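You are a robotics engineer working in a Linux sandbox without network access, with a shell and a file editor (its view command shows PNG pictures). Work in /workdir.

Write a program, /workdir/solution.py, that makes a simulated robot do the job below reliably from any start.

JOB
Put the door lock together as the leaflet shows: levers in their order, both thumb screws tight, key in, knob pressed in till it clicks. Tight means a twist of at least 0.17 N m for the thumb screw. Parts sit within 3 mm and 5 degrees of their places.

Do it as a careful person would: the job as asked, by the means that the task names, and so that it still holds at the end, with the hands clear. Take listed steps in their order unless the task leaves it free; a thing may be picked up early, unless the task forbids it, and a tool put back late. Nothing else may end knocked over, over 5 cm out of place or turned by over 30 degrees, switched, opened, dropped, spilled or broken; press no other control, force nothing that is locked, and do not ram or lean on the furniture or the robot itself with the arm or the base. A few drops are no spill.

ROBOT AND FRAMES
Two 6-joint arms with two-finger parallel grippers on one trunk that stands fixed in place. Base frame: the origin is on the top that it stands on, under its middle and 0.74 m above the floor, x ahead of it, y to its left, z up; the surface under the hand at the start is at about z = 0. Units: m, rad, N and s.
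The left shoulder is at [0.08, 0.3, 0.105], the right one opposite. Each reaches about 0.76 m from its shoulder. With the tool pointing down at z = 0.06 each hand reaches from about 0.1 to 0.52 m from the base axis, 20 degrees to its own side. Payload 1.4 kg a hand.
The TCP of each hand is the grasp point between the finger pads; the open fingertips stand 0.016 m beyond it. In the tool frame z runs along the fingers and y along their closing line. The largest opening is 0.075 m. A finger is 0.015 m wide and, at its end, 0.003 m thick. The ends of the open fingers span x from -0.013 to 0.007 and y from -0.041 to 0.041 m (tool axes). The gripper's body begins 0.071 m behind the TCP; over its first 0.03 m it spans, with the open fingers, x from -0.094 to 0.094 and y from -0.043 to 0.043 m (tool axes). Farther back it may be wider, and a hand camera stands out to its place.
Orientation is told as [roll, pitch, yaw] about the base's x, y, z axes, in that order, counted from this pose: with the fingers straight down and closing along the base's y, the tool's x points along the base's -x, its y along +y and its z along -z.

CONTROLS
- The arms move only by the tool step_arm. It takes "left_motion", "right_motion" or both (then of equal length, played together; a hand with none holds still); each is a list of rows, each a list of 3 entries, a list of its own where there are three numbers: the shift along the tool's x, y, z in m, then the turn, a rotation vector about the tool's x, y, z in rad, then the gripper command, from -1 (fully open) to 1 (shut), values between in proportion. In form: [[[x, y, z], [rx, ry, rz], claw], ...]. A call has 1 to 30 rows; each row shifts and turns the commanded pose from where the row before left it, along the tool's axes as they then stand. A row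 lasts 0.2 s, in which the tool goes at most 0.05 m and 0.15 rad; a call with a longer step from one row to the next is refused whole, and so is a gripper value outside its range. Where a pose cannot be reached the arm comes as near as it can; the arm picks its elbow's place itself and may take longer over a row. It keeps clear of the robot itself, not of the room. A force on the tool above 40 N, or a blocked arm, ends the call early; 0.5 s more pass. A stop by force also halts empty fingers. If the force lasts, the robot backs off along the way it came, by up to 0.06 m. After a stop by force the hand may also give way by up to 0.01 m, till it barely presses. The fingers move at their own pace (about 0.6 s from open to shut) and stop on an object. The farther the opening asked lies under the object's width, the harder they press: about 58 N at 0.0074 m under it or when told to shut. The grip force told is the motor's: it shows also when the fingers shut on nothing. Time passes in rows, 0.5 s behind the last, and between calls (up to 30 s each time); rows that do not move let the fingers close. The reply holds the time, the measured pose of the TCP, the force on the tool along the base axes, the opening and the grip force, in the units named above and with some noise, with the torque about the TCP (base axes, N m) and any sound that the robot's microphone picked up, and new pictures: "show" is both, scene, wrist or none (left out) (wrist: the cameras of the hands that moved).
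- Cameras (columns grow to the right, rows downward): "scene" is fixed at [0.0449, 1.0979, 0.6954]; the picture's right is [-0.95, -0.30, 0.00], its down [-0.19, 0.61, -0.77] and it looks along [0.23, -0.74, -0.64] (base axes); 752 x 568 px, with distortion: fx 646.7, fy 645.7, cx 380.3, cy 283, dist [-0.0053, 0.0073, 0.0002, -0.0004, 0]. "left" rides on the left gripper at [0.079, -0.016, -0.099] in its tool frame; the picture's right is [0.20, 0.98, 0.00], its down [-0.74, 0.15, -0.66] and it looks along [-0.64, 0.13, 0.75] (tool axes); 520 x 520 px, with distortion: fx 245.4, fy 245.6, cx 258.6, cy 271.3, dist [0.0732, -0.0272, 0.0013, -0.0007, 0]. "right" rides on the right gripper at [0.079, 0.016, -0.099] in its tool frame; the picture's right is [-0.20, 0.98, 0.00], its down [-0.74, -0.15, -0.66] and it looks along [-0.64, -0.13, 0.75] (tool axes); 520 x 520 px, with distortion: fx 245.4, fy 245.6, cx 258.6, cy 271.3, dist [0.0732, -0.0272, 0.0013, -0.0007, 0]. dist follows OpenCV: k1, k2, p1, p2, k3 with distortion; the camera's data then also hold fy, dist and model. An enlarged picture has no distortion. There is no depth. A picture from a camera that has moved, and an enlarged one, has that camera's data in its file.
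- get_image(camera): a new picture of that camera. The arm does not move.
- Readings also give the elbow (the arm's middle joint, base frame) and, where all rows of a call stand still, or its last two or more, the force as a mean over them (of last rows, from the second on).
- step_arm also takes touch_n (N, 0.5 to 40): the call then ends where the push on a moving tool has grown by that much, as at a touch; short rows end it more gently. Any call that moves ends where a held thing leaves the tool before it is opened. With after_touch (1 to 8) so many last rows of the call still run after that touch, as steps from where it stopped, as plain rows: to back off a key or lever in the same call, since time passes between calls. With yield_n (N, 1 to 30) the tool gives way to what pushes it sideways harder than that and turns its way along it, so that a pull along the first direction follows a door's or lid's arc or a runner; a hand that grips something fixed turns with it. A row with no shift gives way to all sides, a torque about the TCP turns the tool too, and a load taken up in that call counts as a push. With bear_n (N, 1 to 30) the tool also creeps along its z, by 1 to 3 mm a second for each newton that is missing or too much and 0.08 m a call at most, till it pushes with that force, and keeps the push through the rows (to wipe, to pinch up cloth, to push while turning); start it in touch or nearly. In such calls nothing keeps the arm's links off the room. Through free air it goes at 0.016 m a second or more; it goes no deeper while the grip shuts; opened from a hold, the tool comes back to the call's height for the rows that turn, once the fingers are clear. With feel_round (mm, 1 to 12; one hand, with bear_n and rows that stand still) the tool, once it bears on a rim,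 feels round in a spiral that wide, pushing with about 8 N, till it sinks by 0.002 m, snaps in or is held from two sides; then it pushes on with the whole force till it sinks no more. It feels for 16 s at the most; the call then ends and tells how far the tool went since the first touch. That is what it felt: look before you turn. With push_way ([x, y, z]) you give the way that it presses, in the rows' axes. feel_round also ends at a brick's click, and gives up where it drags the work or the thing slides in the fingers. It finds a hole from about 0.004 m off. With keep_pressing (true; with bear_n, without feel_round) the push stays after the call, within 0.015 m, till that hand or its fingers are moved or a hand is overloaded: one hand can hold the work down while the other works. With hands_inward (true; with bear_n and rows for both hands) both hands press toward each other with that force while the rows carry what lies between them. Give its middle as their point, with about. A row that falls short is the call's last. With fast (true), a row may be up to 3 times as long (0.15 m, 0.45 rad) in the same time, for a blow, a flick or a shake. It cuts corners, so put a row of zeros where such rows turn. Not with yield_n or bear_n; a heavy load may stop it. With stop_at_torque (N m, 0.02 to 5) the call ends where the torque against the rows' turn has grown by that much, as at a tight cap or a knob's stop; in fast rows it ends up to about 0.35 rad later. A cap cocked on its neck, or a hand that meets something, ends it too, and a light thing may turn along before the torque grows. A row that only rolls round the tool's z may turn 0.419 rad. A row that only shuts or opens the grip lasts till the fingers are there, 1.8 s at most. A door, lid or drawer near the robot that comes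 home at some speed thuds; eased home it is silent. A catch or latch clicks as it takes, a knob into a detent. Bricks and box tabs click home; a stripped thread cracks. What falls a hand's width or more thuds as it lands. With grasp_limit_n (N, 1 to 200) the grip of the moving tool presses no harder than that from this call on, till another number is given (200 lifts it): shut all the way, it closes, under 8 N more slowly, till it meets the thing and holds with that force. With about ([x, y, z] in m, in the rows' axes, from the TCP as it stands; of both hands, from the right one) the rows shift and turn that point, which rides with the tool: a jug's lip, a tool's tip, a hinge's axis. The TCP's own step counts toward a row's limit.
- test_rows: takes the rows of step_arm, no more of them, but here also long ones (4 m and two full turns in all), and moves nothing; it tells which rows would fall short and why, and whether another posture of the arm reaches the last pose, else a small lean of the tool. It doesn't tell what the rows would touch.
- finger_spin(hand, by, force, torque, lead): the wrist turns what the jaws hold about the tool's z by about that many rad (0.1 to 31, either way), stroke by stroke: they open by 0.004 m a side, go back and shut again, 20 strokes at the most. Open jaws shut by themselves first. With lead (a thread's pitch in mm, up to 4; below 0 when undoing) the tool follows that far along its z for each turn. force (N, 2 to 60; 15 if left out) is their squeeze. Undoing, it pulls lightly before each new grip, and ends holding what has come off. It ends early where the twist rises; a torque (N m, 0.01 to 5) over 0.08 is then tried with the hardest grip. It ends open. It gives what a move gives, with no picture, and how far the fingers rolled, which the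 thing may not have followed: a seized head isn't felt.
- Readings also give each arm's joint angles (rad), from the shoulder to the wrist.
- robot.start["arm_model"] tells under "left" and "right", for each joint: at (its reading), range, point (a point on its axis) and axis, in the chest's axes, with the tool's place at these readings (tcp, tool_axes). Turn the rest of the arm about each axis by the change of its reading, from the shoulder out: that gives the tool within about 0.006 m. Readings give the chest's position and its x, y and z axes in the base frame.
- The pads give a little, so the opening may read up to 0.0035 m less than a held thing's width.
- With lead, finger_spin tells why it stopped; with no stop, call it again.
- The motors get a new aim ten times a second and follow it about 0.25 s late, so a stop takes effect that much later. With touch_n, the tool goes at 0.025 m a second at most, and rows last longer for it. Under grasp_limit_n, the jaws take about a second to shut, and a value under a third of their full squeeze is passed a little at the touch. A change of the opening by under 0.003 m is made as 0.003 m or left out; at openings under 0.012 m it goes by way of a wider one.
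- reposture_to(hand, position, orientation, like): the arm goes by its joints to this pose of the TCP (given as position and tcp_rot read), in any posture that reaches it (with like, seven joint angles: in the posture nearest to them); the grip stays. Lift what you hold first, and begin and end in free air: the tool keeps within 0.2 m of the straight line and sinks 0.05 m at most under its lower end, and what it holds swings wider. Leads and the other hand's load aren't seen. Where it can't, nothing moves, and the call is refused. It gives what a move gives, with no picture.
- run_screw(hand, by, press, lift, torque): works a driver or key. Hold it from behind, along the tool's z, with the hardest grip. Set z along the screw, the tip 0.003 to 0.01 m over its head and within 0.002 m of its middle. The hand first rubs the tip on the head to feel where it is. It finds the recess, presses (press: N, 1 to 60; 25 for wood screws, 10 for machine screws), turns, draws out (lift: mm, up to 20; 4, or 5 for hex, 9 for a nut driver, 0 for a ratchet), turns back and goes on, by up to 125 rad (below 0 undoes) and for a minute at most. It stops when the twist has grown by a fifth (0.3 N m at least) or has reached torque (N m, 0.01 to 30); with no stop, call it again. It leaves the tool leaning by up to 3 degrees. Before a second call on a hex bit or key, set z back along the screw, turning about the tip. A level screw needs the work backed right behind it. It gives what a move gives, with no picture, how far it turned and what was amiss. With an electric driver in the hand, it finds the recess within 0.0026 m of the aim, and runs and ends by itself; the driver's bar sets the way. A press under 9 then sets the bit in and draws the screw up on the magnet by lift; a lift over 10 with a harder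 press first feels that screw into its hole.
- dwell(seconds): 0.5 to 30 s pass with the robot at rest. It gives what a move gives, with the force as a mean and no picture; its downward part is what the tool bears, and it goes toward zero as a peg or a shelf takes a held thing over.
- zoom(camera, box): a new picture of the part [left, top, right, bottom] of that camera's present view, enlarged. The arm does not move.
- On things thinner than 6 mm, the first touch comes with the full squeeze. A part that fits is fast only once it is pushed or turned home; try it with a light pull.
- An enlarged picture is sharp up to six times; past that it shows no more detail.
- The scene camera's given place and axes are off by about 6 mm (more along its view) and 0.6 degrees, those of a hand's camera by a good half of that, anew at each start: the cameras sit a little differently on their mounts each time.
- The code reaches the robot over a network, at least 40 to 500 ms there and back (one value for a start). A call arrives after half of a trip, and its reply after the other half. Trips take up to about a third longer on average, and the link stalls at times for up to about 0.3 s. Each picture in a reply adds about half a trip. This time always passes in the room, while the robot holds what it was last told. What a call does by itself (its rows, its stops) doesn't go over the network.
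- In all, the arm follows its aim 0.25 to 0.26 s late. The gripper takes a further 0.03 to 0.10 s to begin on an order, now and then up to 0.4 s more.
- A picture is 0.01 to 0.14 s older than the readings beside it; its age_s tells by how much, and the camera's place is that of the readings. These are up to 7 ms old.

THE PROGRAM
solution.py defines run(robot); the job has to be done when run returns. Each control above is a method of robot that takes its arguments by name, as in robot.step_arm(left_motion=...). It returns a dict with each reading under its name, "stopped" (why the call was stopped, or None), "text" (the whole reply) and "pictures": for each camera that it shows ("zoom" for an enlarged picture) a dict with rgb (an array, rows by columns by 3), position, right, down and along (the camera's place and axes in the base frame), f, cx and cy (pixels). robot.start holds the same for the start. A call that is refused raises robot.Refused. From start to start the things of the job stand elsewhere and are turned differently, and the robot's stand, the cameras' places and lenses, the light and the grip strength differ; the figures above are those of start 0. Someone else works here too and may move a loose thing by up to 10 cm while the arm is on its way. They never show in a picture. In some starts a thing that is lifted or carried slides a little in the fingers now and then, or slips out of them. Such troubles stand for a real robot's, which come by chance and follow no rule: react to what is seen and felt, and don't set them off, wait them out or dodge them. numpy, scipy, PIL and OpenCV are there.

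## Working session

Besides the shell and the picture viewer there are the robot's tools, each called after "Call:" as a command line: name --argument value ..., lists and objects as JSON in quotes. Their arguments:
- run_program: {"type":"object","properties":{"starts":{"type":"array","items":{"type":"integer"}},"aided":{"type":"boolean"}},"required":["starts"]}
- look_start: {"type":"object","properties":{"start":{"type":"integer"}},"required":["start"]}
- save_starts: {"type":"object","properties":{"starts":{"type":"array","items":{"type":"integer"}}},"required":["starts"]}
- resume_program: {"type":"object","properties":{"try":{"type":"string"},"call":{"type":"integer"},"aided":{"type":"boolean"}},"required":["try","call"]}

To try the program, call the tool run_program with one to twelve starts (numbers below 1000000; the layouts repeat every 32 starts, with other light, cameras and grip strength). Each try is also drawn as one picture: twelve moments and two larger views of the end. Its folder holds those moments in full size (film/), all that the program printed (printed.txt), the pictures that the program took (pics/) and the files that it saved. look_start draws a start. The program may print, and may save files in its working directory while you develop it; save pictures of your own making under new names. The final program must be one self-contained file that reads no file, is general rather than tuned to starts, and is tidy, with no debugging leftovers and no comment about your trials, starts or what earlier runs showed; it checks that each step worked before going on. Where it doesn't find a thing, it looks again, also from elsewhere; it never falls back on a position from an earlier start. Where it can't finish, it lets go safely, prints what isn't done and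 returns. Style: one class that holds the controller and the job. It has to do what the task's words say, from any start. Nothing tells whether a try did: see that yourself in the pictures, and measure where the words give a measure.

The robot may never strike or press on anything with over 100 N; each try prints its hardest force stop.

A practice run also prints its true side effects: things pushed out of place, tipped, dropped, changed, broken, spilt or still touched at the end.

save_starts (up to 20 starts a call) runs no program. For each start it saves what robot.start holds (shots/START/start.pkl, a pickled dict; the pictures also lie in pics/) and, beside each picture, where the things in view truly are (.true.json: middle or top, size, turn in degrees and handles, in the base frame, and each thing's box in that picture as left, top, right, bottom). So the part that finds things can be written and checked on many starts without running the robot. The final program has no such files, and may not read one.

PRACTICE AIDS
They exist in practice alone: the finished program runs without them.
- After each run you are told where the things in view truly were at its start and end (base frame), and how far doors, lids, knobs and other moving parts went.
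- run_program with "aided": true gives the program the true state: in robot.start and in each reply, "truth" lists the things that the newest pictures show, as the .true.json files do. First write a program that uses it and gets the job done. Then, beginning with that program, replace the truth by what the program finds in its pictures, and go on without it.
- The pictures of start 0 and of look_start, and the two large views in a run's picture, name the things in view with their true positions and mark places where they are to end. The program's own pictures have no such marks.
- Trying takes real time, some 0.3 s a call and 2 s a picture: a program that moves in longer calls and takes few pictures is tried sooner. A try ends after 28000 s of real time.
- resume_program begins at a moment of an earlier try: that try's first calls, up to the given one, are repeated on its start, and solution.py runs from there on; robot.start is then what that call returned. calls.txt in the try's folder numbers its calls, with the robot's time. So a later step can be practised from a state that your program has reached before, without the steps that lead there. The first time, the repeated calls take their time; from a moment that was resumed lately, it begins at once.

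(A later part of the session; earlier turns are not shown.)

```bash
cd /workdir && cat src/p5_see.py
```

```text
    # ------------------------------------------------------------ looking

    def look(self, point, radius):
        """An enlarged picture of the hand camera round a point."""
        seen = carry(inv(self.tool() @ self.lens()), point)
        lens = self.robot.start['pictures']['left']
        size, slope = np.array(lens['rgb'].shape[1::-1]), seen[:2] / max(seen[2], 0.02)
        bend = 1 + min(slope @ slope, 1.5) * lens['dist'][0]
        half = np.clip(lens['f'] * radius / max(seen[2], 0.02), size.min() / 12, size.min() / 2)
        centre = np.clip((lens['cx'], lens['cy']) + lens['f'] * slope * bend, half, size - half)
        box = np.round(np.r_[centre - half, centre + half]).astype(int).tolist()
        view = make_view(self.robot.zoom(camera='left', box=box)['pictures']['zoom'])
        self.q = view.q = self.solve(view.pose @ inv(self.mount), self.q, self.chain, margin=-0.1)[0]
        view.pose = self.tool() @ self.lens()
        return view

    def hand_in(self, view):
        """The fingers and the gripper's body as things (shape, pose) in a view."""
        tool = view.pose @ inv(self.lens())
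        return [(finger, tool @ pose(side * self.gap / 2 * Y)) for finger, side in zip(self.fingers, (1, -1))] + [(self.body, tool)]

    def in_the_way(self, view, *skip):
        """What may hide a part in a view. The board and what is flat on it are left out."""
        things = [thing for thing in self.known(*skip) if thing[0].high[2] > 8 * MM or thing[1][2, 3]]
        if self.held and self.held.name not in skip:
            things.append((self.held.shape, view.pose @ inv(self.lens()) @ self.held.grip))
        return self.hand_in(view) + things

    def apart_from(self, view, marks):
        return [thing for thing in self.in_the_way(view) if not any(thing is mark for mark in marks.members)]

    def lock(self):
        """The case and, once it is on, the cover."""
        return self.fixed[:1] + [self.things[name] for name in self.seated if name == 'cover']

    def track(self, view, shape, expected, shift, angle, others):
        """The best fit of a shape near an expected pose, with doubts in mm and degrees."""
        middle, prior = carry(expected, shape.middle), spread(shift, angle)
        ray = unit(middle - view.pose[:3, 3])
        steps = (0, -1, 1, -2, 2)[:1 + 2 * min(int(np.max(angle) * DEG * shape.size / 0.004), 2)]
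        depths = (0, -1, 1)[:1 + 2 * (np.max(shift) > 3)]
        guesses = [nudged(expected, np.r_[ray * d * np.max(shift) * MM, ray * a * np.max(angle) * DEG], middle)
                   for a in steps for d in depths]
        starts = [expected] + [place for _, place in slide(view, shape, guesses, 2.5 * np.max(shift) * MM, others)[:3]]
        fits = [refine(view, shape, place, prior, others, (5, 3, 1.5), expected, 600) for place in starts]
        return refine(view, shape, max(fits, key=lambda fit: fit.score).pose, prior, others, (1.5, 1, 0.7), expected)

    def see_fingers(self):
        """Learn from the open fingers how the camera truly sits on the hand."""
        view = self.look(self.tool()[:3, 3], 0.06)
        view.pose = self.mount
        both = joined([(finger, pose(side * self.gap / 2 * Y)) for finger, side in zip(self.fingers, (1, -1))], 0 * Z, 0.1)
        starts = pose(3 * MM * np.vstack([0 * X, np.eye(3), -np.eye(3)]))
        fit = max((refine(view, both, start, spread(4, 0.3), (), (6, 4, 2, 1, 0.7), np.eye(4)) for start in starts),
                  key=lambda fit: fit.score)
        if fit.score > 0.45:
            doubt = np.linalg.inv(spread(0.4, 0.3))
            shift = np.eye(6)
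            shift[:3, 3:] = np.cross(np.eye(3), self.mount[:3, 3]).T
            self.flaws[5] = twist_to(self.mount, inv(fit.pose) @ self.mount, self.mount[:3, 3])
            self.mount_seen = self.flaws[5].copy(), np.linalg.inv(shift @ doubt @ shift.T)
        return fit.score > 0.45

    def anchor(self, view, shift=2.5, angle=1):
        """Correct the view's pose and the arm's model by the case and the board, where enough of them is in sight."""
        pivot = ground(view, np.array(view.rgb.shape[1::-1]) / 2)
        marks = joined(self.fixed + self.lock()[1:], pivot, 0.2)
        others = self.apart_from(view, marks)
        fit = self.track(view, marks, np.eye(4), shift, angle, others)
        if fit.score < 0.4 or fit.count < 300:
            return False
        fit = refine(view, marks, fit.pose, spread(20, 5), others, (1, 0.7))
        seen = inv(fit.pose) @ view.pose
        rates = self.jacobian(*self.arm(view.q)[1:], pivot)
        doubt = 6 * np.linalg.inv(fit.info) + 0.0008 ** 2 * rates @ rates.T + np.linalg.inv(spread(0.15, 0.04))
        self.sightings.append((view.q, self.way, seen, pivot, np.linalg.inv(np.linalg.cholesky(doubt))))
        self.local = np.eye(4)
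        self.calibrate()
        view.pose = self.tool() @ self.lens()
        fit = refine(view, marks, view.pose @ inv(seen), spread(0.7, 0.2), self.apart_from(view, marks), (1, 0.7), np.eye(4))
        self.local = inv(fit.pose)
        view.pose = self.local @ view.pose
        return True

    def vantages(self, point, reach, slopes, skip=(), aim=(27, 0)):
        """Joint angles, clear of everything, from which the camera sees a point so far up and aside; their slopes."""
        ways = [(h, s, r) for s in slopes for h in range(0, 360, 30 if s else 360) for r in range(0, 360, 30)]
        frames = Rotation.from_euler('ZXZ', np.array(ways) + (0, 180, 0), degrees=True).as_matrix()
        cameras = pose(point - reach * frames[:, :, 2], frames @ turn(-np.array([*aim, 0]) * DEG))
        q, reached = self.solve(cameras @ inv(self.lens()), margin=0.08)
        things = [thing for thing in self.known(*skip) + [v for k, v in self.bounds.items() if k != 'unseen'] if thing[0].high[2] > 0]
        reached &= [ok and in_sight(point[None] + 8 * MM * Z, eye, things)[0] for ok, eye in zip(reached, cameras[:, :3, 3])]
        reached &= self.elbow_room(q) > 0.025
        if reached.any():
            reached[reached] = self.clearance(q[reached], max(self.gap, self.opening), most=0.02) > 0.015
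        return q[reached], np.array(ways)[reached, 1]

    def view_of(self, point, reach, radius, slope=28, unlike=(), skip=()):
        """Move to where the camera sees a point at about this slope, from another side than before, and look."""
        best = np.inf, None
        for stretch, aim, extra in ((1, (27, 0), 0), (0.8, (27, 0), 0.7), (1.25, (27, 0), 0.7), (1, (20, 28), 1.5), (1, (20, -28), 1.5),
                                    (0.62, (27, 0), 2.5), (1.5, (27, 0), 2.5), (1.3, (15, 30), 2.5), (1.3, (15, -30), 2.5)):
            q, slopes = self.vantages(point, reach * stretch, (0, 15, 28, 40, 52), skip, aim) if best[0] > extra + 1.5 else ((), ())
            if len(q):
                cost = 0.6 * norm((q - self.q) * (1, 1, 1, 1, 1, 0.4)) + ((slopes - slope) / 18) ** 2 + extra
                ways = unit((self.arm(q)[0] @ self.lens())[:, :3, 3] - point)
                for before in unlike:
                    cost += 4 * np.exp(-(norm(ways - unit(before.pose[:3, 3] - point)) / 0.5) ** 2)
                best = min(best, (cost.min(), q[cost.argmin()]), key=lambda each: each[0])
        return self.look(point, radius) if best[1] is not None and self.travel(best[1]) else None

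    # ------------------------------------------------------------ finding the lock and its parts

    def case_in(self, view):
        """The pose of the case in a view, tried from the darkest places on; or None."""
        rows, columns = np.mgrid[40:view.rgb.shape[0]:55, 40:view.rgb.shape[1]:55].reshape(2, -1)
        hand, spots = self.hand_in(view), ground(view, np.c_[columns, rows], 0.015)
        dark = cv2.blur(view.rgb.max(2), (41, 41))[rows, columns] + 255.0 * ~in_sight(spots, view.pose[:3, 3], hand)
        for _ in range(6):
            spot = spots[dark.argmin()]
            dark[norm(spots - spot) < 0.07] += 255
            guesses = lying_about(self.case, [np.eye(3)], 1, spot * (1, 1, 0))[0][::2]
            fits = [refine(view, self.case, place, spread(20, 4), hand, (8, 6, 4, 3, 2, 1), most=800)
                    for _, place in slide(view, self.case, guesses, 0.07, hand, shrink=6, level=True)[:5]]
            fit = max(fits, key=lambda each: each.score)
            if fit.score > 0.47 and fit.share > 0.8 and fit.count > 150:
                return fit.pose
        return None

    def find_lock(self):
        """Find the case, take it for the frame of reference and learn the arm's flaws from several sights of it."""
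        for out, heading, reach in ((0.3, -10, 0.3), (0.3, -10, 0.36), (0.3, -40, 0.3), (0.3, 20, 0.3), (0.4, -10, 0.3), (0.3, 50, 0.3)):
            view = self.view_of(self.points[0] * (1, 1, 0) + out * turn(Z * heading * DEG)[:, 0], reach, 0.2, 0)
            place = view and self.case_in(view)
            if place is not None:
                break
        else:
            raise Stuck('the lock case was not found')
        level = pose(place[:3, 3] * (1, 1, 0), turn(Z * np.arctan2(place[1, 0], place[0, 0])))
        self.stand = inv(level) @ self.stand
        self.fixed = [(shape, np.eye(4)) for shape in [self.case] + board_shapes()]
        self.bounds['leaflet'] = block(-570, -25, 0, 200, 0, 300), pose((0, 0.168, TABLE), tipped(-27, 0))
        self.bounds['shoulder'] = block(-42, 42, -42, 42, 0, 140), self.stand @ pose(self.points[0] * (1, 1, 0))
        self.bounds['foot'] = block(-38, 38, -102, 102, 0, 22), self.bounds['shoulder'][1]
        fingers, view.pose = self.see_fingers(), inv(place) @ view.pose
        self.anchor(view)
        for reach, slopes in ((0.25, (0, 20)), (0.38, (50,)), (0.36, (35, 50)), (0.25, (20, 35)), (0.42, (50,)), (0.3, (20, 35, 50))):
            q = self.vantages(self.case.middle, reach, slopes)[0]
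            if len(q):
                apart = [norm((q - before) * (2, 1, 1, 1, 1, 0.5)) for before in [self.q] + [each[0] for each in self.sightings]]
                self.travel(q[np.min(apart, 0).argmax()])
                fingers = fingers or self.see_fingers()
                self.anchor(self.look(self.case.middle, 0.13), 8, 2.5)
        if len(self.sightings) < 3:
            raise Stuck('the lock case could not be seen well')

    def remainder(self, view, *skip):
        """A view with all blanked out that the hand and the known things account for."""
        eye, size = view.pose[:3, 3], view.rgb.shape[:2]
        scale = px_per_mm(view, ground(view, np.array(size[::-1]) / 2))
        grid = ground(view, np.mgrid[1:size[0]:4, 1:size[1]:4][::-1].reshape(2, -1).T, 0.002)
        solid = [thing for thing in self.in_the_way(view, *skip) if not any(thing is mark for mark in self.fixed)]
        free = in_sight(grid, eye, solid + [v for k, v in self.bounds.items() if k != 'unseen'])
        free &= (np.abs(carry(inv(self.stand), grid)[:, :2] - FIELD.mean(0)) < np.ptp(FIELD, axis=0) / 2).all(1) & (unit(eye - grid)[:, 2] > 0.4)
        mask = cv2.resize(free.reshape(len(range(1, size[0], 4)), -1).astype(np.uint8), size[::-1])
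        mask = cv2.erode(mask, disc(3 * scale + 5)) & view.mask
        for x, y in project(view, outline(joined(self.fixed, 0 * Z, 1), np.eye(4), eye, solid)[0])[0].clip(-99, 9999):
            cv2.circle(mask, (int(x), int(y)), int(1.6 * scale + 2), 0, -1)
        return altered(view, mask=mask, tensor=view.tensor * mask[..., None], scale=scale, whole=view)

    @staticmethod
    def cluster_at(view, spot):
        """The points of the cluster of sharp edges at a spot in a remainder, or None. Mere lines do not count."""
        strong, blobs = sharp(view), []
        labels = ndimage.label(cv2.dilate(strong, disc(7 * view.scale)))[0] * strong
        for label in np.flatnonzero(np.bincount(labels.ravel())[1:] > 50 * view.scale) + 1:
            tensors = view.tensor[labels == label]
            xx, xy, yy = (tensors / (tensors[:, :1] + tensors[:, 2:])).mean(0)
            points = ground(view, np.argwhere(labels == label)[:, ::-1], spot[2])
            if np.hypot(xx - yy, 2 * xy) < 0.9 and norm(points - spot).min() < 0.035:
                blobs.append(points[norm(points - spot) < 0.16])
        return min(blobs, key=lambda points: (norm(points - spot).min() + 0.012) / len(points) ** 0.5, default=None)

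    def judge(self, view, name, place, prior, widths):
        """Fit a part to a view (widths in mm); its merit tells how well the edges of both account for each other."""
        shape = self.parts[name].shape
        scale = px_per_mm(view, carry(place, shape.middle))
        fit = refine(view, shape, place, prior, view.others, np.maximum(scale * np.array(widths), 0.7))
        fit.merit = fit.bulk = 0.0
        if fit.count and len(view.sharp):
            near = cKDTree(project(view, carry(fit.pose, shape.skin[::1 + len(shape.skin) // 400]))[0]).query(view.sharp)[0] < 7 * scale
            met = cKDTree(project(view, fit.points)[0]).query(view.sharp)[0] < scale + 2
            shown = min(fit.share, fit.count * 0.8 * MM / shape.size)
            fit.merit, fit.bulk = fit.score * (shown * (met & near).sum() / (near.sum() + 3)) ** 0.5, met.sum() / scale
        return fit

    def triangulate(self, views, name, place):
        """Fit a part to each of some views in turn, each fit being what the next one expects."""
        part, fits = self.parts[name], []
        prior, shape = spread((8, 8, 5), (part.sway, part.sway, 9)), part.shape
        for view, widths in zip([*views, views[0]], [(2.5, 1.3, 0.6)] + [(3, 1.6, 0.8, 0.4, 0.25)] * (len(views) - 1) + [(1.3, 0.6, 0.25)]):
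            fits.append(self.judge(view, name, place, prior, widths))
            place, prior = fits[-1].pose, np.linalg.inv(3 * np.linalg.inv(fits[-1].info) + np.linalg.inv(spread(0.7, 0.3)))
        afloat = max(self.room(carry(place, shape.skin), views[0].skip).min() - 2.5 * MM, 0)
        merits = np.array([fit.merit for fit in fits[1:]])
        merit = (merits.mean() + merits.min()) / 2 * np.exp(-afloat / 0.012)
        hues = [hue_at(view, shape, place, view.others) for view in views] if part.hue and merit > 0.2 else []
        merit *= max((0.7 + 0.3 * np.exp(-((hue - part.hue) / 14) ** 2) for hue in hues if hue is not None), default=1)
        return NS(name=name, pose=place, merit=merit, worth=merit * sum(fit.bulk for fit in fits[1:]) ** 0.2, fits=fits[1:])

    def identify(self, views, spot, names):
        """Fits of the named parts to what some views show round a spot, the best first."""
        plain, found, rng = [self.remainder(view, *names) for view in views], [], np.random.default_rng(0)
        shown = {name: [coiled(view, spot) for view in plain] if name == 'spring' else plain for name in names}
        for view in {id(view): view for each in shown.values() for view in each}.values():
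            view.skip, view.others, view.sharp = names, self.in_the_way(view, *names), np.argwhere(sharp(view))[::5, ::-1]
        for k, view in enumerate(plain):
            points = self.cluster_at(view, spot)
            if points is None:
                continue
            middle, span = (points.min(0) + points.max(0)) / 2, norm(np.ptp(points, axis=0))
            middle[2] = 0.014 - self.room(np.r_[middle[:2], 0.012][None], names)[0]
            for name in names:
                part, turns = self.parts[name], shown[name][k:] + shown[name][:k]
                reach, shrink = min(abs(span - 0.9 * part.shape.size) / 2 + 0.014, 0.07), int(np.clip(2.6 * view.scale, 3, 8))
                starts = [place for guesses in lying_about(part.shape, part.rests, part.fold, middle) if span > 0.4 * part.shape.size
                          for _, place in slide(turns[0], part.shape, guesses, reach, turns[0].others, shrink, level=True)[:2]]
                starts += [home for home in part.homes if norm(home[:2, 3] - spot[:2]) < 0.07]
                prior = spread((10, 10, 5), (part.sway, part.sway, 8))
                found += [(self.judge(turns[0], name, start, prior, (3.5, 2, 1, 0.5)), name, turns) for start in starts]
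        found.sort(key=lambda each: -each[0].merit * each[0].bulk ** 0.2)
        fits = sorted((self.triangulate(turns, name, fit.pose) for fit, name, turns in found[:10]), key=lambda fit: -fit.worth)
        for trial in range(24):
            if not fits or not 0.1 < fits[0].merit < 0.5 + 0.1 * (trial < 6):
                break
            best = fits[min(trial % 3 // 2, len(fits) - 1)]
            shape, sway, turns = self.parts[best.name].shape, 1.3 * self.parts[best.name].sway * DEG, shown[best.name][::(-1) ** trial]
            guesses = nudged(best.pose, rng.normal(size=(6, 6)) * (0, 0, 0.004, sway, sway, 0.003 / shape.size), carry(best.pose, shape.middle))
            start = slide(turns[0], shape, guesses, 0.008, turns[0].others, 4, level=True)[0][1]
            fits = sorted(fits + [self.triangulate(turns, best.name, start)], key=lambda fit: -fit.worth)
        return fits

    def busy_spots(self, views):
        """Points on the table, and how densely edges of more than one direction that nothing accounts for lie round each."""
        spots = carry(self.stand, np.mgrid[FIELD[0, 0]:FIELD[1, 0]:0.005, FIELD[0, 1]:FIELD[1, 1]:0.005, 0.02:0.021].reshape(3, -1).T)
        total, count = np.zeros(len(spots)), 0.5
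        for view in views:
            rest, pixels = self.remainder(view), project(view, spots)[0]
            edges = rest.tensor * (sharp(rest) / (rest.tensor[..., 0] + rest.tensor[..., 2] + 1))[..., None].astype(np.float32)
            xx, xy, yy = cv2.GaussianBlur(edges, (0, 0), 9 * rest.scale).transpose(2, 0, 1) * rest.scale
            seen = in_picture(rest, pixels)
            x, y = np.round(pixels[seen]).astype(int).T
            total[seen] += (xx + yy - np.hypot(xx - yy, 2 * xy))[y, x]
            count = count + seen
        return spots, total / count

    def missing(self):
        """The parts whose place is not surely known; of the two like screws only one."""
        names = [name for name in self.parts if self.merits.get(name, 0) < 1.2 * self.parts[name].clear]
        return [name for name in names if name != 'second screw' or 'first screw' not in names]

    def examine(self, spot):
        """Look at a spot from two sides and note the parts that lie there."""
        views, radius = [], 0.125
        for _ in range(2):
            view = self.view_of(spot, 0.24, 0.15, unlike=views)
            if view is None:
                continue
            self.anchor(view)
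            if not views:
                points = self.cluster_at(self.remainder(view, *self.missing()), spot)
                if points is None:
                    continue
                spot, radius = (points.min(0) + points.max(0)) / 2, np.clip(norm(np.ptp(points, axis=0)) / 2 + 0.035, 0.06, 0.125)
            views.append(self.look(spot, radius))
        while views and self.missing():
            fits = self.identify(views, spot, self.missing())
            if not fits or fits[0].merit <= self.merits.get(fits[0].name, self.parts[fits[0].name].clear):
                return
            name, shape = fits[0].name, self.parts[fits[0].name].shape
            self.things[name], self.merits[name] = (shape, fits[0].pose), fits[0].merit
            if distance(shape, carry(inv(fits[0].pose), spot[None]), 0.02)[0] < 0.02:
                return

    def search(self, centres, tries):
        """Look down on these places, then closely at the busiest spots, till no part is missing or so many were in vain."""
        views = []
        for centre in centres:
            view = self.view_of(np.array([*centre[:2], 0]), 0.32, 0.2, 0)
            if view:
                self.anchor(view, 4, 1)
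                views.append(view)
        spots, heat = self.busy_spots(views)
        for home in [home for name in self.missing() for home in self.parts[name].homes[:1]]:
            heat[norm((spots - home[:3, 3])[:, :2]).argmin()] += 0.15
        while self.missing() and tries and heat.max() > 0.01:
            spot, before = spots[heat.argmax()], dict(self.merits)
            self.examine(spot)
            tries -= self.merits == before
            heat[norm(spots - spot) < 0.03] = 0
            for shape, place in (self.things[name] for name in self.merits if self.merits[name] != before.get(name)):
                heat *= distance(shape, carry(inv(place), spots), 0.04) ** 3 / 0.04 ** 3
        return not self.missing()

    def find_parts(self, near=None):
        """Find the parts that are missing: near a place if one is given, then all over the table."""
        rounds = [([(x, y) for i, x in enumerate(xs) for y in ys[::(-1) ** i]], 9)
                  for xs, ys in (((0.22, 0.01, -0.2, -0.41), (-0.14, 0.1)), ((-0.45, -0.3, -0.1, 0.12, 0.3), (0.2, -0.02, -0.2)))]
        if near is not None:
            rounds[:0] = [([near], 2), ([near + 0.1 * turn(Z * a * DEG)[:, 0] for a in (45, 135, 225, 315)], 4)]
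        for centres, tries in rounds:
            if self.search(centres, tries) or len(self.things) == len(self.parts):
                break
        self.merits = dict.fromkeys(self.things, 1)
        self.bounds.pop('unseen', None)

    def forget(self, name):
        self.things.pop(name, None)
        self.merits.pop(name, None)
```

```bash
cd /workdir && cat src/p6_work.py dev/harness.py dev/exp.py dev/cfg.json tools/lg.sh tools/mk.py
```

```text
    # ------------------------------------------------------------ choosing a grip

    def rate(self, name, tools, slack, rise):
        """What it costs to hold a part with the tool at these poses (by grip, last) and to come there from so far above."""
        cost = np.full(tools.shape[:-2], np.inf)
        openings = np.round(self.parts[name].widths + slack + np.zeros(cost.shape), 3)
        live = np.flatnonzero((tools[..., 2, 2] < -0.25) & (np.abs(tools[..., 2, 1]) < 0.45) & (tools[..., 2, 3] > TABLE))
        if len(live):
            tools, openings = tools.reshape(-1, 4, 4)[live], openings.ravel()[live]
            q, reached = self.solve(tools, margin=0.06)
            above, high = self.solve(pose(rise * Z) @ tools, q)
            room = np.zeros(len(live))
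            for opening in np.unique(openings[reached & high]):
                some = reached & high & (openings == opening)
                room[some] = self.clearance(q[some], opening, [name], 0.005)
            edge = np.minimum(np.minimum(q, above) - self.limits[:, 0], self.limits[:, 1] - np.maximum(q, above))
            strain = np.sum(np.maximum(1 - edge / 0.3, 0) ** 2, -1) + (np.arccos(np.clip(-tools[:, 2, 2], -1, 1)) / 0.45) ** 2
            cost.ravel()[live] = np.where(room > 0.4 * MM, strain + 2.5 * MM / np.maximum(room, 0.4 * MM) + (tools[:, 2, 1] / 0.15) ** 2, np.inf)
        return cost

    def takings(self, name, place):
        """For each grip, the best way to take a part from a pose: its cost, the tool's pose and the jaws' slack."""
        part = self.parts[name]
        skews = pose(TIP * Z) @ spun(np.outer((0, -9, 9, -18, 18), X) * DEG) @ pose(-TIP * Z)
        tools = (place @ part.turns)[:, None] @ part.grips
        if len(part.turns) == 1:
            tools = pose(np.outer((0, 1, 1, 2, 2), Z) * 1.5 * MM)[:, None] @ tools @ skews[:, None]
        extra = np.array([0, 1.5, 1.5, 3, 3])[:, None] if len(part.turns) == 1 else 0
        costs = self.rate(name, tools, 0.014, 0.025) + extra
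        slack = 0.014
        if costs.min() > 4:
            narrow = self.rate(name, tools, 0.006, 0.025) + extra + 1.5
            costs, slack = min((costs, slack), (narrow, 0.006), key=lambda each: each[0].min())
        return costs.min(0), tools[costs.argmin(0), np.arange(len(part.grips))], slack

    def settings(self, name, grips=None):
        """For each grip, the best way to let a part go in the lock: its cost and the part's pose."""
        part = self.parts[name]
        drops = np.array([0, 1.5, 3, 5, 8] if name == 'spring' or 'lever' in name else [0]) * MM
        places = (pose(np.outer(drops, Z))[:, None] @ part.seat @ part.turns[::1 + len(part.turns) // 48]).reshape(-1, 4, 4)
        costs = self.rate(name, places[:, None] @ part.grips, 0.005, self.entry(name, part.seat) + 0.008)
        costs += np.repeat(drops / 0.004, len(places) // len(drops))[:, None]
        return costs.min(0), places[costs.argmin(0)]

    def entry(self, name, place):
        """How far above a pose a part is clear of everything."""
        heights = np.arange(0, 0.06, MM)
        near = self.room(carry(pose(np.outer(heights, Z)) @ place, self.parts[name].shape.skin), [name], 0.004).min(1) < 2.2 * MM
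        return heights[near].max(initial=0) + MM

    def stages(self, name):
        """Poses in which a part can be put down on free spots of the board, to be taken anew."""
        part, places = self.parts[name], []
        spots = np.mgrid[-0.36:0.37:0.02, -0.14:0.15:0.02, 0.011:0.012].reshape(3, -1).T
        free = self.room(spots[:, None] + np.outer((0, 0.015), Z), [name, 'board'], 0.1).min(1)
        reach = norm(spots - self.bounds['shoulder'][1][:3, 3])
        spot = spots[np.argmax(np.minimum(free, part.shape.size / 2 + 0.03) - np.abs(reach - 0.33) / 6)] * (1, 1, 0)
        for rest in part.rests:
            points = part.shape.skin @ rest.T
            place = pose(spot - np.r_[(rest @ part.shape.middle)[:2], points[:, 2].min() - 0.5 * MM], rest)
            places += list(nudged(place, np.outer(np.arange(0, 360, 30) * DEG, np.eye(6)[5]), spot))
        return np.array(places)

    def plan(self, name):
        """How to take a part and where to let it go: in the lock, or first on the board if no one grip serves for both."""
        part, place = self.parts[name], self.things[name][1]
        taking, tools, slack = self.takings(name, place)
        setting, goals = self.settings(name)
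        final = (taking + setting + part.costs).min() < 14
        if not final:
            stages = self.stages(name)
            between = self.rate(name, stages[:, None] @ part.grips, 0.01, 0.025) + part.costs / 2
            onward = setting
            for _ in range(2):
                costs = between + (between + onward).min(1, keepdims=True) + 6
                onward = np.minimum(setting, costs.min(0))
            final = (taking + setting).min() <= (taking + costs.min(0)).min()
            if not final:
                setting, goals = costs.min(0), stages[costs.argmin(0)]
        best = np.argmin(taking + setting + part.costs)
        if not np.isfinite(taking[best] + setting[best]):
            raise Stuck(f'the {name} lies where the hand cannot take it')
        twin = min(part.turns, key=lambda each: norm(twist_to(place @ each @ part.grips[best], tools[best], tools[best, :3, 3]) * (9, 9, 9, 1, 1, 1)))
        return NS(name=name, place=place @ twin, tool=tools[best], grip=part.grips[best], width=part.widths[best], slack=slack, goal=goals[best],
                  final=final)

    # ------------------------------------------------------------ taking and placing

    def shift(self, goal, pace=0.004, free=True):
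        """Move the tool straight to a pose."""
        return self.glide(self.line_to(goal), pace, free)

    def above(self, tool, rise):
        """Joint angles with the tool so far above a pose, leaning if it must."""
        return self.solve(pose(rise * Z) @ tool, self.solve(tool)[0], firm=0.2, margin=0.05)[0]

    def resight(self, view, name, expected, prior, others):
        """The fit of a part near an expected pose; `prior` holds the doubts in mm and degrees."""
        part = self.parts[name]
        shown = coiled(view, expected[:3, 3]) if name == 'spring' else view
        return self.track(shown, part.shape, expected, *prior, others)

    def take(self, plan):
        """Take a part as planned, looking on the way down. Tells whether it is in the hand."""
        name, part = plan.name, self.parts[plan.name]
        place, aim = plan.place, inv(plan.place) @ plan.tool
        self.opening = min(plan.width + plan.slack, WIDE)
        self.travel(self.above(plan.tool, 0.045))
        for rise in (0.014, 0.006):
            view = self.look(carry(place, part.shape.middle), part.shape.size / 2 + 0.025)
            fit = self.resight(view, name, place, ((3, 3, 1.5), (2, 2, 3)), self.in_the_way(view, name))
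            if fit.score < part.clear:
                return False
            place = fit.pose
            self.things[name] = part.shape, place
            self.shift(pose(rise * Z) @ place @ aim)
            self.shake(self.solve(pose(rise * Z) @ place @ aim, self.q)[0])
        self.shift(place @ aim, 0.003, False)
        lying = inv(self.tool()) @ place
        self.set_fingers(0)
        if abs(self.gap + MM - plan.width) > 3.5 * MM:
            self.let_go(plan.width + plan.slack)
            return False
        pad = (TIP - 0.005) * Z
        miss = twist_to(inv(plan.grip), lying, pad) * (1, 0, 1, 0, 1, 0)
        self.held = NS(name=name, shape=part.shape, grip=nudged(inv(plan.grip), miss, pad), width=plan.width)
        del self.things[name]
        way = place[:3, 2] if name == 'key' and place[2, 2] > 0.9 else Z
        self.shift(pose((self.entry(name, place) + 0.012) * way) @ self.tool(), 0.005, False)
        return self.holding()

    def holding(self):
        return abs(self.gap + MM - self.held.width) < 4 * MM

    def let_go(self, opening):
        """Open the jaws and draw the hand up."""
        self.set_fingers(opening)
        self.held = None
        self.glide(np.linspace(self.q, self.solve(pose(0.03 * Z) @ self.tool(), self.q, firm=0.3)[0], 5)[1:], 0.004, False)

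    def see_grip(self, view, shift, angle):
        """Measure how the part sits in the hand."""
        held, tool = self.held, view.pose @ inv(self.lens())
        others = [(shape, inv(tool) @ place) for shape, place in self.in_the_way(view, held.name)]
        doubts = (shift, 0.4, shift), (1 + angle / 3, angle, 1 + angle / 3)
        fit = self.resight(altered(view, pose=self.lens()), held.name, held.grip, doubts, others)
        if fit.score > self.parts[held.name].clear:
            held.grip = fit.pose
        return fit.score > self.parts[held.name].clear

    def see_lock(self, view):
        """Correct the arm's model for the present posture by the lock alone."""
        marks = joined(self.lock(), self.tool()[:3, 3], 0.2)
        fit = refine(view, marks, np.eye(4), spread(2, 0.6), self.apart_from(view, marks), (3, 1.5, 1, 0.7))
        if fit.score > 0.3:
            self.local, view.pose = inv(fit.pose) @ self.local, inv(fit.pose) @ view.pose
        return fit.score > 0.3

    def watch(self):
        """See the lock and the part in the hand in one picture; gives the part's pose."""
        view = self.look(self.case.middle, 0.12)
        self.see_grip(view, 0.7, 1)
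        self.see_lock(view)
        return self.tool() @ self.held.grip

    def over(self, goal, foot, level, q):
        """Joint angles that put the held part's foot so far over its goal; only shoulder and wrist differ from q."""
        q, free, weight = q.copy(), (SHOULDER + WRIST) > 0, np.array([1, 1, 1, 0.005, 0.005, 0.05])
        for _ in range(3):
            tool, axes, points = self.arm(q, self.way)
            at = carry(tool @ self.held.grip, foot)
            miss = twist_to(tool @ self.held.grip, pose(level * Z) @ goal, at)
            q[free] += np.linalg.lstsq(self.jacobian(axes, points, at)[:, free] * weight[:, None], miss * weight, rcond=None)[0]
        return q

    def lower(self, goal):
        """Lower the held part to a pose from above, lining it up by sight. Tells whether it got there."""
        held, rng = self.held, np.random.default_rng()
        heights = carry(goal, held.shape.skin)[:, 2]
        sole = held.shape.skin[heights < heights.min() + 2 * MM]
        foot, sill = (sole.min(0) + sole.max(0)) / 2, self.entry(held.name, goal) - 2.5 * MM
        hover = self.over(goal, foot, sill + 0.009, self.solve(goal @ inv(held.grip), self.q)[0])
        self.glide(hover[None], 0.005)
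        self.shake(hover)
        aim, asked, trims, stalls = goal, np.inf, 0, 0
        for _ in range(22):
            if not self.holding():
                break
            height = (carry(self.watch(), foot) - carry(goal, foot))[2]
            stalled = height > asked + 2 * MM and height < sill + 3 * MM
            stalls = (stalls + 1) * stalled
            if height < (1 + 1.2 * stalled) * MM:
                return True
            if stalls == 1:
                asked -= 3 * MM
                self.shake(self.over(aim, foot, height, self.q), WRIST, False, 4)
                self.dip(self.over(aim, foot, asked, self.q)[1], False)
            elif stalls:
                sill, asked, trims = height, np.inf, 0
                aim = pose(0.5 * MM * turn(Z * rng.uniform(0, 2 * np.pi))[:, 0]) @ goal
                self.dip(self.over(aim, foot, sill + 4 * MM, self.q)[1], False)
            elif height > sill + 0.5 * MM:
                q = self.over(aim, foot, sill, self.q)
                meets = self.arm(np.where(SHOULDER, q, self.q), self.way)[0] @ held.grip
                if norm((carry(meets, sole) - carry(aim, sole))[:, :2]).max() > (0.3 + 0.1 * trims) * MM:
                    trims += 1
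                    self.shake(q, WRIST)
                    if height > sill + 7 * MM:
                        self.dip(self.over(aim, foot, sill + 4 * MM, self.q)[1], True)
                else:
                    asked = max(sill - 4 * MM, -2 * MM)
                    self.dip(self.over(aim, foot, asked, self.q)[1], False)
            else:
                asked = max(height - 7 * MM, -2 * MM)
                self.shake(self.over(goal, foot, (height + max(asked, 0)) / 2, self.q), WRIST, False)
                self.dip(self.over(goal, foot, asked, self.q)[1], False)
        return False

    def insert(self, goal):
        """Bring the held part to a pose, starting over where it jams. Tells whether it got there."""
        held = self.held
        for attempt in range(3):
            if attempt:
                self.shift(pose((self.entry(held.name, self.tool() @ held.grip) + 0.01) * Z) @ self.tool(), 0.004, False)
            self.travel(self.above(goal @ inv(held.grip), self.entry(held.name, goal) + 0.014))
            if not self.holding():
                break
            self.anchor(self.look(self.case.middle, 0.16), 4, 1.5)
            self.see_grip(self.look(carry(self.tool() @ held.grip, held.shape.middle), held.shape.size / 2 + 0.015), 2, 4)
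            if self.lower(goal):
                return True
        return False

    def sits(self, name):
        """Look whether a part sits in its place."""
        part, left = self.parts[name], self.things[name][1]
        view = self.look(self.case.middle, 0.12)
        self.see_lock(view)
        misses = twist_to(part.seat @ part.turns, left, carry(part.seat, part.shape.middle))
        seat = part.seat @ part.turns[norm(misses[:, 3:]).argmin()]
        fit = max((self.resight(view, name, guess, (1.5, 2), self.in_the_way(view, name)) for guess in (seat, left)), key=lambda fit: fit.score)
        self.things[name] = part.shape, fit.pose
        if fit.score < part.clear:
            self.forget(name)
        miss = twist_to(seat, fit.pose, carry(seat, part.shape.middle))
        return fit.score > part.clear and norm(miss[:3]) < 2.4 * MM and norm(miss[3:]) < 4.5 * DEG

    def fit_part(self, name):
        """Put a part in its place, finding it again and taking it anew where that is needed."""
        part, last = self.parts[name], None
        for _ in range(self.tries):
            if name not in self.things:
                self.find_parts(last)
            if name not in self.things:
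                raise Stuck(f'the {name} was not found')
            plan = self.plan(name)
            last = carry(plan.place, part.shape.middle)
            if not self.take(plan):
                self.forget(name)
                self.held = None
                continue
            self.insert(plan.goal)
            self.things[name] = part.shape, self.tool() @ self.held.grip
            self.let_go(plan.width + 0.005)
            if self.sits(name):
                self.seated.append(name)
                return
        raise Stuck(f'the {name} would not go into its place')
"""logging, overlays and checkpoints round the real class"""
import os,pickle,traceback,time,json,functools
import lock as L
from lock import *
from d import draw,pp,NAMES
np.set_printoptions(precision=1,suppress=True,linewidth=250)
class Rob:
    def __init__(s,robot,log): s.r=robot; s.start=robot.start; s.n=0; s.log=log; s.Refused=robot.Refused; s.truth={}; s.t=0; s.quiet=False
    def __getattr__(s,name):
        f=getattr(s.r,name)
        def call(**k):
            s.n+=1; r=f(**k); s.last=r
            for t in r.get('truth',[]): s.truth[t['name']]=t
            if 'time' in r: s.t=r['time']
            if name not in('zoom','test_rows'):
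                extra=[l for l in r['text'].split('\n') if not l.startswith(('left_','right_','time','chest','left joints allow'))]
                kk={a:b for a,b in k.items() if a!='left_motion'}
                line='   [%d] %s %s %s z%.1f F%s gap%.1f g%.0f %s %s'%(s.n,name[:4],len(k.get('left_motion',[])),kk or '',r['left_position'][2]*1e3,np.array(r['left_ft_force']),r['left_finger_gap']*1e3,r['left_grasp_force'],'STOP '+r['stopped'] if r['stopped'] else '',' '.join(extra)[:300])
                s.log(line)
            return r
        return call
class Dev(Locksmith):
    tries=1
    def log(s,*a):
        with open('log.txt','a') as f: print(*a,file=f)
    def ov(s,view,items,tag,others=None):
        os.makedirs('ov',exist_ok=True)
        cv2.imwrite('ov/%04d_%s.jpg'%(s.robot.n,tag.replace(' ','_')),draw(view,items,s.hand_in(view) if others is None else others,scale=2,gamma=.7,rad=14),[1,85])
    def keep(s,tag):
        d={k:v for k,v in vars(s).items() if k not in('robot','parts','fingers','case','body','things','fixed','reply','held','v')}
        d['things']={n:p for n,(_,p) in s.things.items()}; d['n']=s.robot.n; d['start']={k:v for k,v in s.robot.start.items()}
        d['held']=s.held and {k:v for k,v in vars(s.held).items() if k!='shape'}
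        pickle.dump(d,open('ck_%s.pkl'%tag.replace(' ','_'),'wb')); s.log('== checkpoint',tag,'call',s.robot.n,'t %.0f'%s.robot.t,'real %.0f'%(time.time()-s.t0))
    @classmethod
    def make(c,robot,ck=None):
        s=c.__new__(c); R=Rob(robot,s.log)
        if ck:
            d=pickle.load(open(ck,'rb')); now=robot.start; R.start=d.pop('start'); R.n=d.pop('n')
        s.__init__(R)
        if ck:
            vars(s).update(d); s.things={n:(s.parts[n].shape,p) for n,p in d['things'].items()}
            s.held=d['held'] and NS(shape=s.parts[d['held']['name']].shape,**d['held'])
            s.fixed=[(b,np.eye(4)) for b in [s.case]+board_shapes()]
            if 'left_joint angles' in now: s.read(now)
        s.t0=time.time(); return s
    def look(s,*a): s.v=super().look(*a); return s.v
    def examine(s,spot):
        b=set(s.things); t=time.time(); super().examine(spot); s.log('examine',spot[:2]*1e3,'->',[(n,pp(s.things[n][1]).round()) for n in set(s.things)-b],'%.0fs'%(time.time()-t))
    def identify(s,views,spot,names):
        F=super().identify(views,spot,names); seen=[]
        for f in F:
            if f.name not in [a for a,_ in seen]: seen.append((f.name,round(float(f.merit),2)))
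        s.log('  id',s.robot.n,seen[:3])
        for k,v in enumerate(views): s.ov(v,[(s.parts[F[0].name].shape,F[0].pose)] if F else [],'id%d'%k)
        return F
    def plan(s,name):
        t=time.time(); P=super().plan(name); g=P.goal@P.grip
        s.log('PLAN',name,'final' if P.final else 'STAGE','tip',carry(P.grip,TIP*Z)*1e3,'w %.1f+%.0f'%(P.width*1e3,P.slack*1e3),'pick lean %.0f goal lean %.0f'%tuple(np.degrees(np.arccos(-np.array([P.tool[2,2],g[2,2]]).clip(-1,1)))),'goal',pp(P.goal),'%.0fs'%(time.time()-t)); return P
    def resight(s,view,name,expected,prior,others):
        f=super().resight(view,name,expected,prior,others); sh=s.parts[name].shape; d=twist_to(expected,f.pose,carry(expected,sh.middle))
        who=traceback.extract_stack()[-2].name
        s.log('  %s %d %s score %.2f n %d'%(who,s.robot.n,name,f.score,f.count),d[:3]*1e3,np.degrees(d[3:]))
        if who!='see_grip' or prior[0][0]>1: s.ov(view,[(sh,f.pose)],who,others)
        return f
    def watch(s):
        l=s.local; p=super().watch(); h=s.held; P=s.parts[h.name]; g=getattr(s,'goal',P.seat); d=twist_to(g,p,carry(g,P.shape.middle*(1,1,h.name=='spring')))
        s.log('  WATCH %d off'%s.robot.n,d[:3]*1e3,np.degrees(d[3:]),'lock moved',twist_to(l,s.local,p[:3,3])[:3]*1e3,'bias',s.bias*1e3)
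        s.ov(s.v,[(h.shape,p)]+s.lock(),'watch'); return p
    def insert(s,goal):
        s.goal=goal; r=super().insert(goal); s.log('INSERT ->',r); return r
    def sits(s,name):
        r=super().sits(name); P=s.parts[name]
        if name not in s.things: s.log('SITS',name,'not seen'); return r
        0; d=twist_to(P.seat,s.things[name][1],carry(P.seat,P.shape.middle)); s.log('SITS',name,r,d[:3]*1e3,np.degrees(d[3:])); return r
    def take(s,plan):
        r=super().take(plan); s.log('TAKE ->',r,'gap %.1f'%(s.gap*1e3)); return r
    def dip(s,a,f): q=s.q[1]; super().dip(a,f); s.log('  dip %.0f -> %.0f'%((a-q)*1e3,(s.q[1]-q)*1e3))
    def anchor(s,view,*a):
        p=view.pose; r=super().anchor(view,*a); s.log('  anchor',s.robot.n,r,twist_to(p,view.pose,ground(view,(260,260)))[:3]*1e3); return r
from harness import *
def run(robot):
    cfg=json.load(open('/workdir/dev/cfg.json')); s=Dev.make(robot,cfg.get('ck'))
    try:
        if not cfg.get('ck'):
            s.find_lock(); s.keep('lock'); print('found',s.find_parts(),s.missing()); s.keep('found')
        for name in cfg['parts']:
            s.fit_part(name); s.keep(name)
    except Exception: print(traceback.format_exc()[-700:])
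    print(s.seated,s.robot.n,time.time()-s.t0)
{"ck":"/workdir/runs/019_start7/ck_found.pkl","parts":["latch bolt","follower","spring","dead bolt","brass lever","copper lever","blue lever","cover"]}
#!/bin/bash
# lg.sh RUN [from-pattern] [drop-regex]
sed -n "/${2:-.}/,\$p" /workdir/runs/$1*/log.txt | sed 's/  */ /g; s/\[ /[/g; s/\. / /g; s/\.\]/]/g; s/-0\([] ]\)/0\1/g' | grep -Ev "${3:-^ \[|see_grip}" | cut -c1-${W:-150}
import glob,sys
src=''.join(open(f).read() for f in sorted(glob.glob('/workdir/src/p*.py')))
open('/workdir/dev/lock.py','w').write(src)
if len(sys.argv)>1:
    open('/workdir/solution.py','w').write(src if sys.argv[1]=='final' else "import sys; sys.path.insert(0,'/workdir/dev')\nfrom %s import run\n"%sys.argv[1])
```

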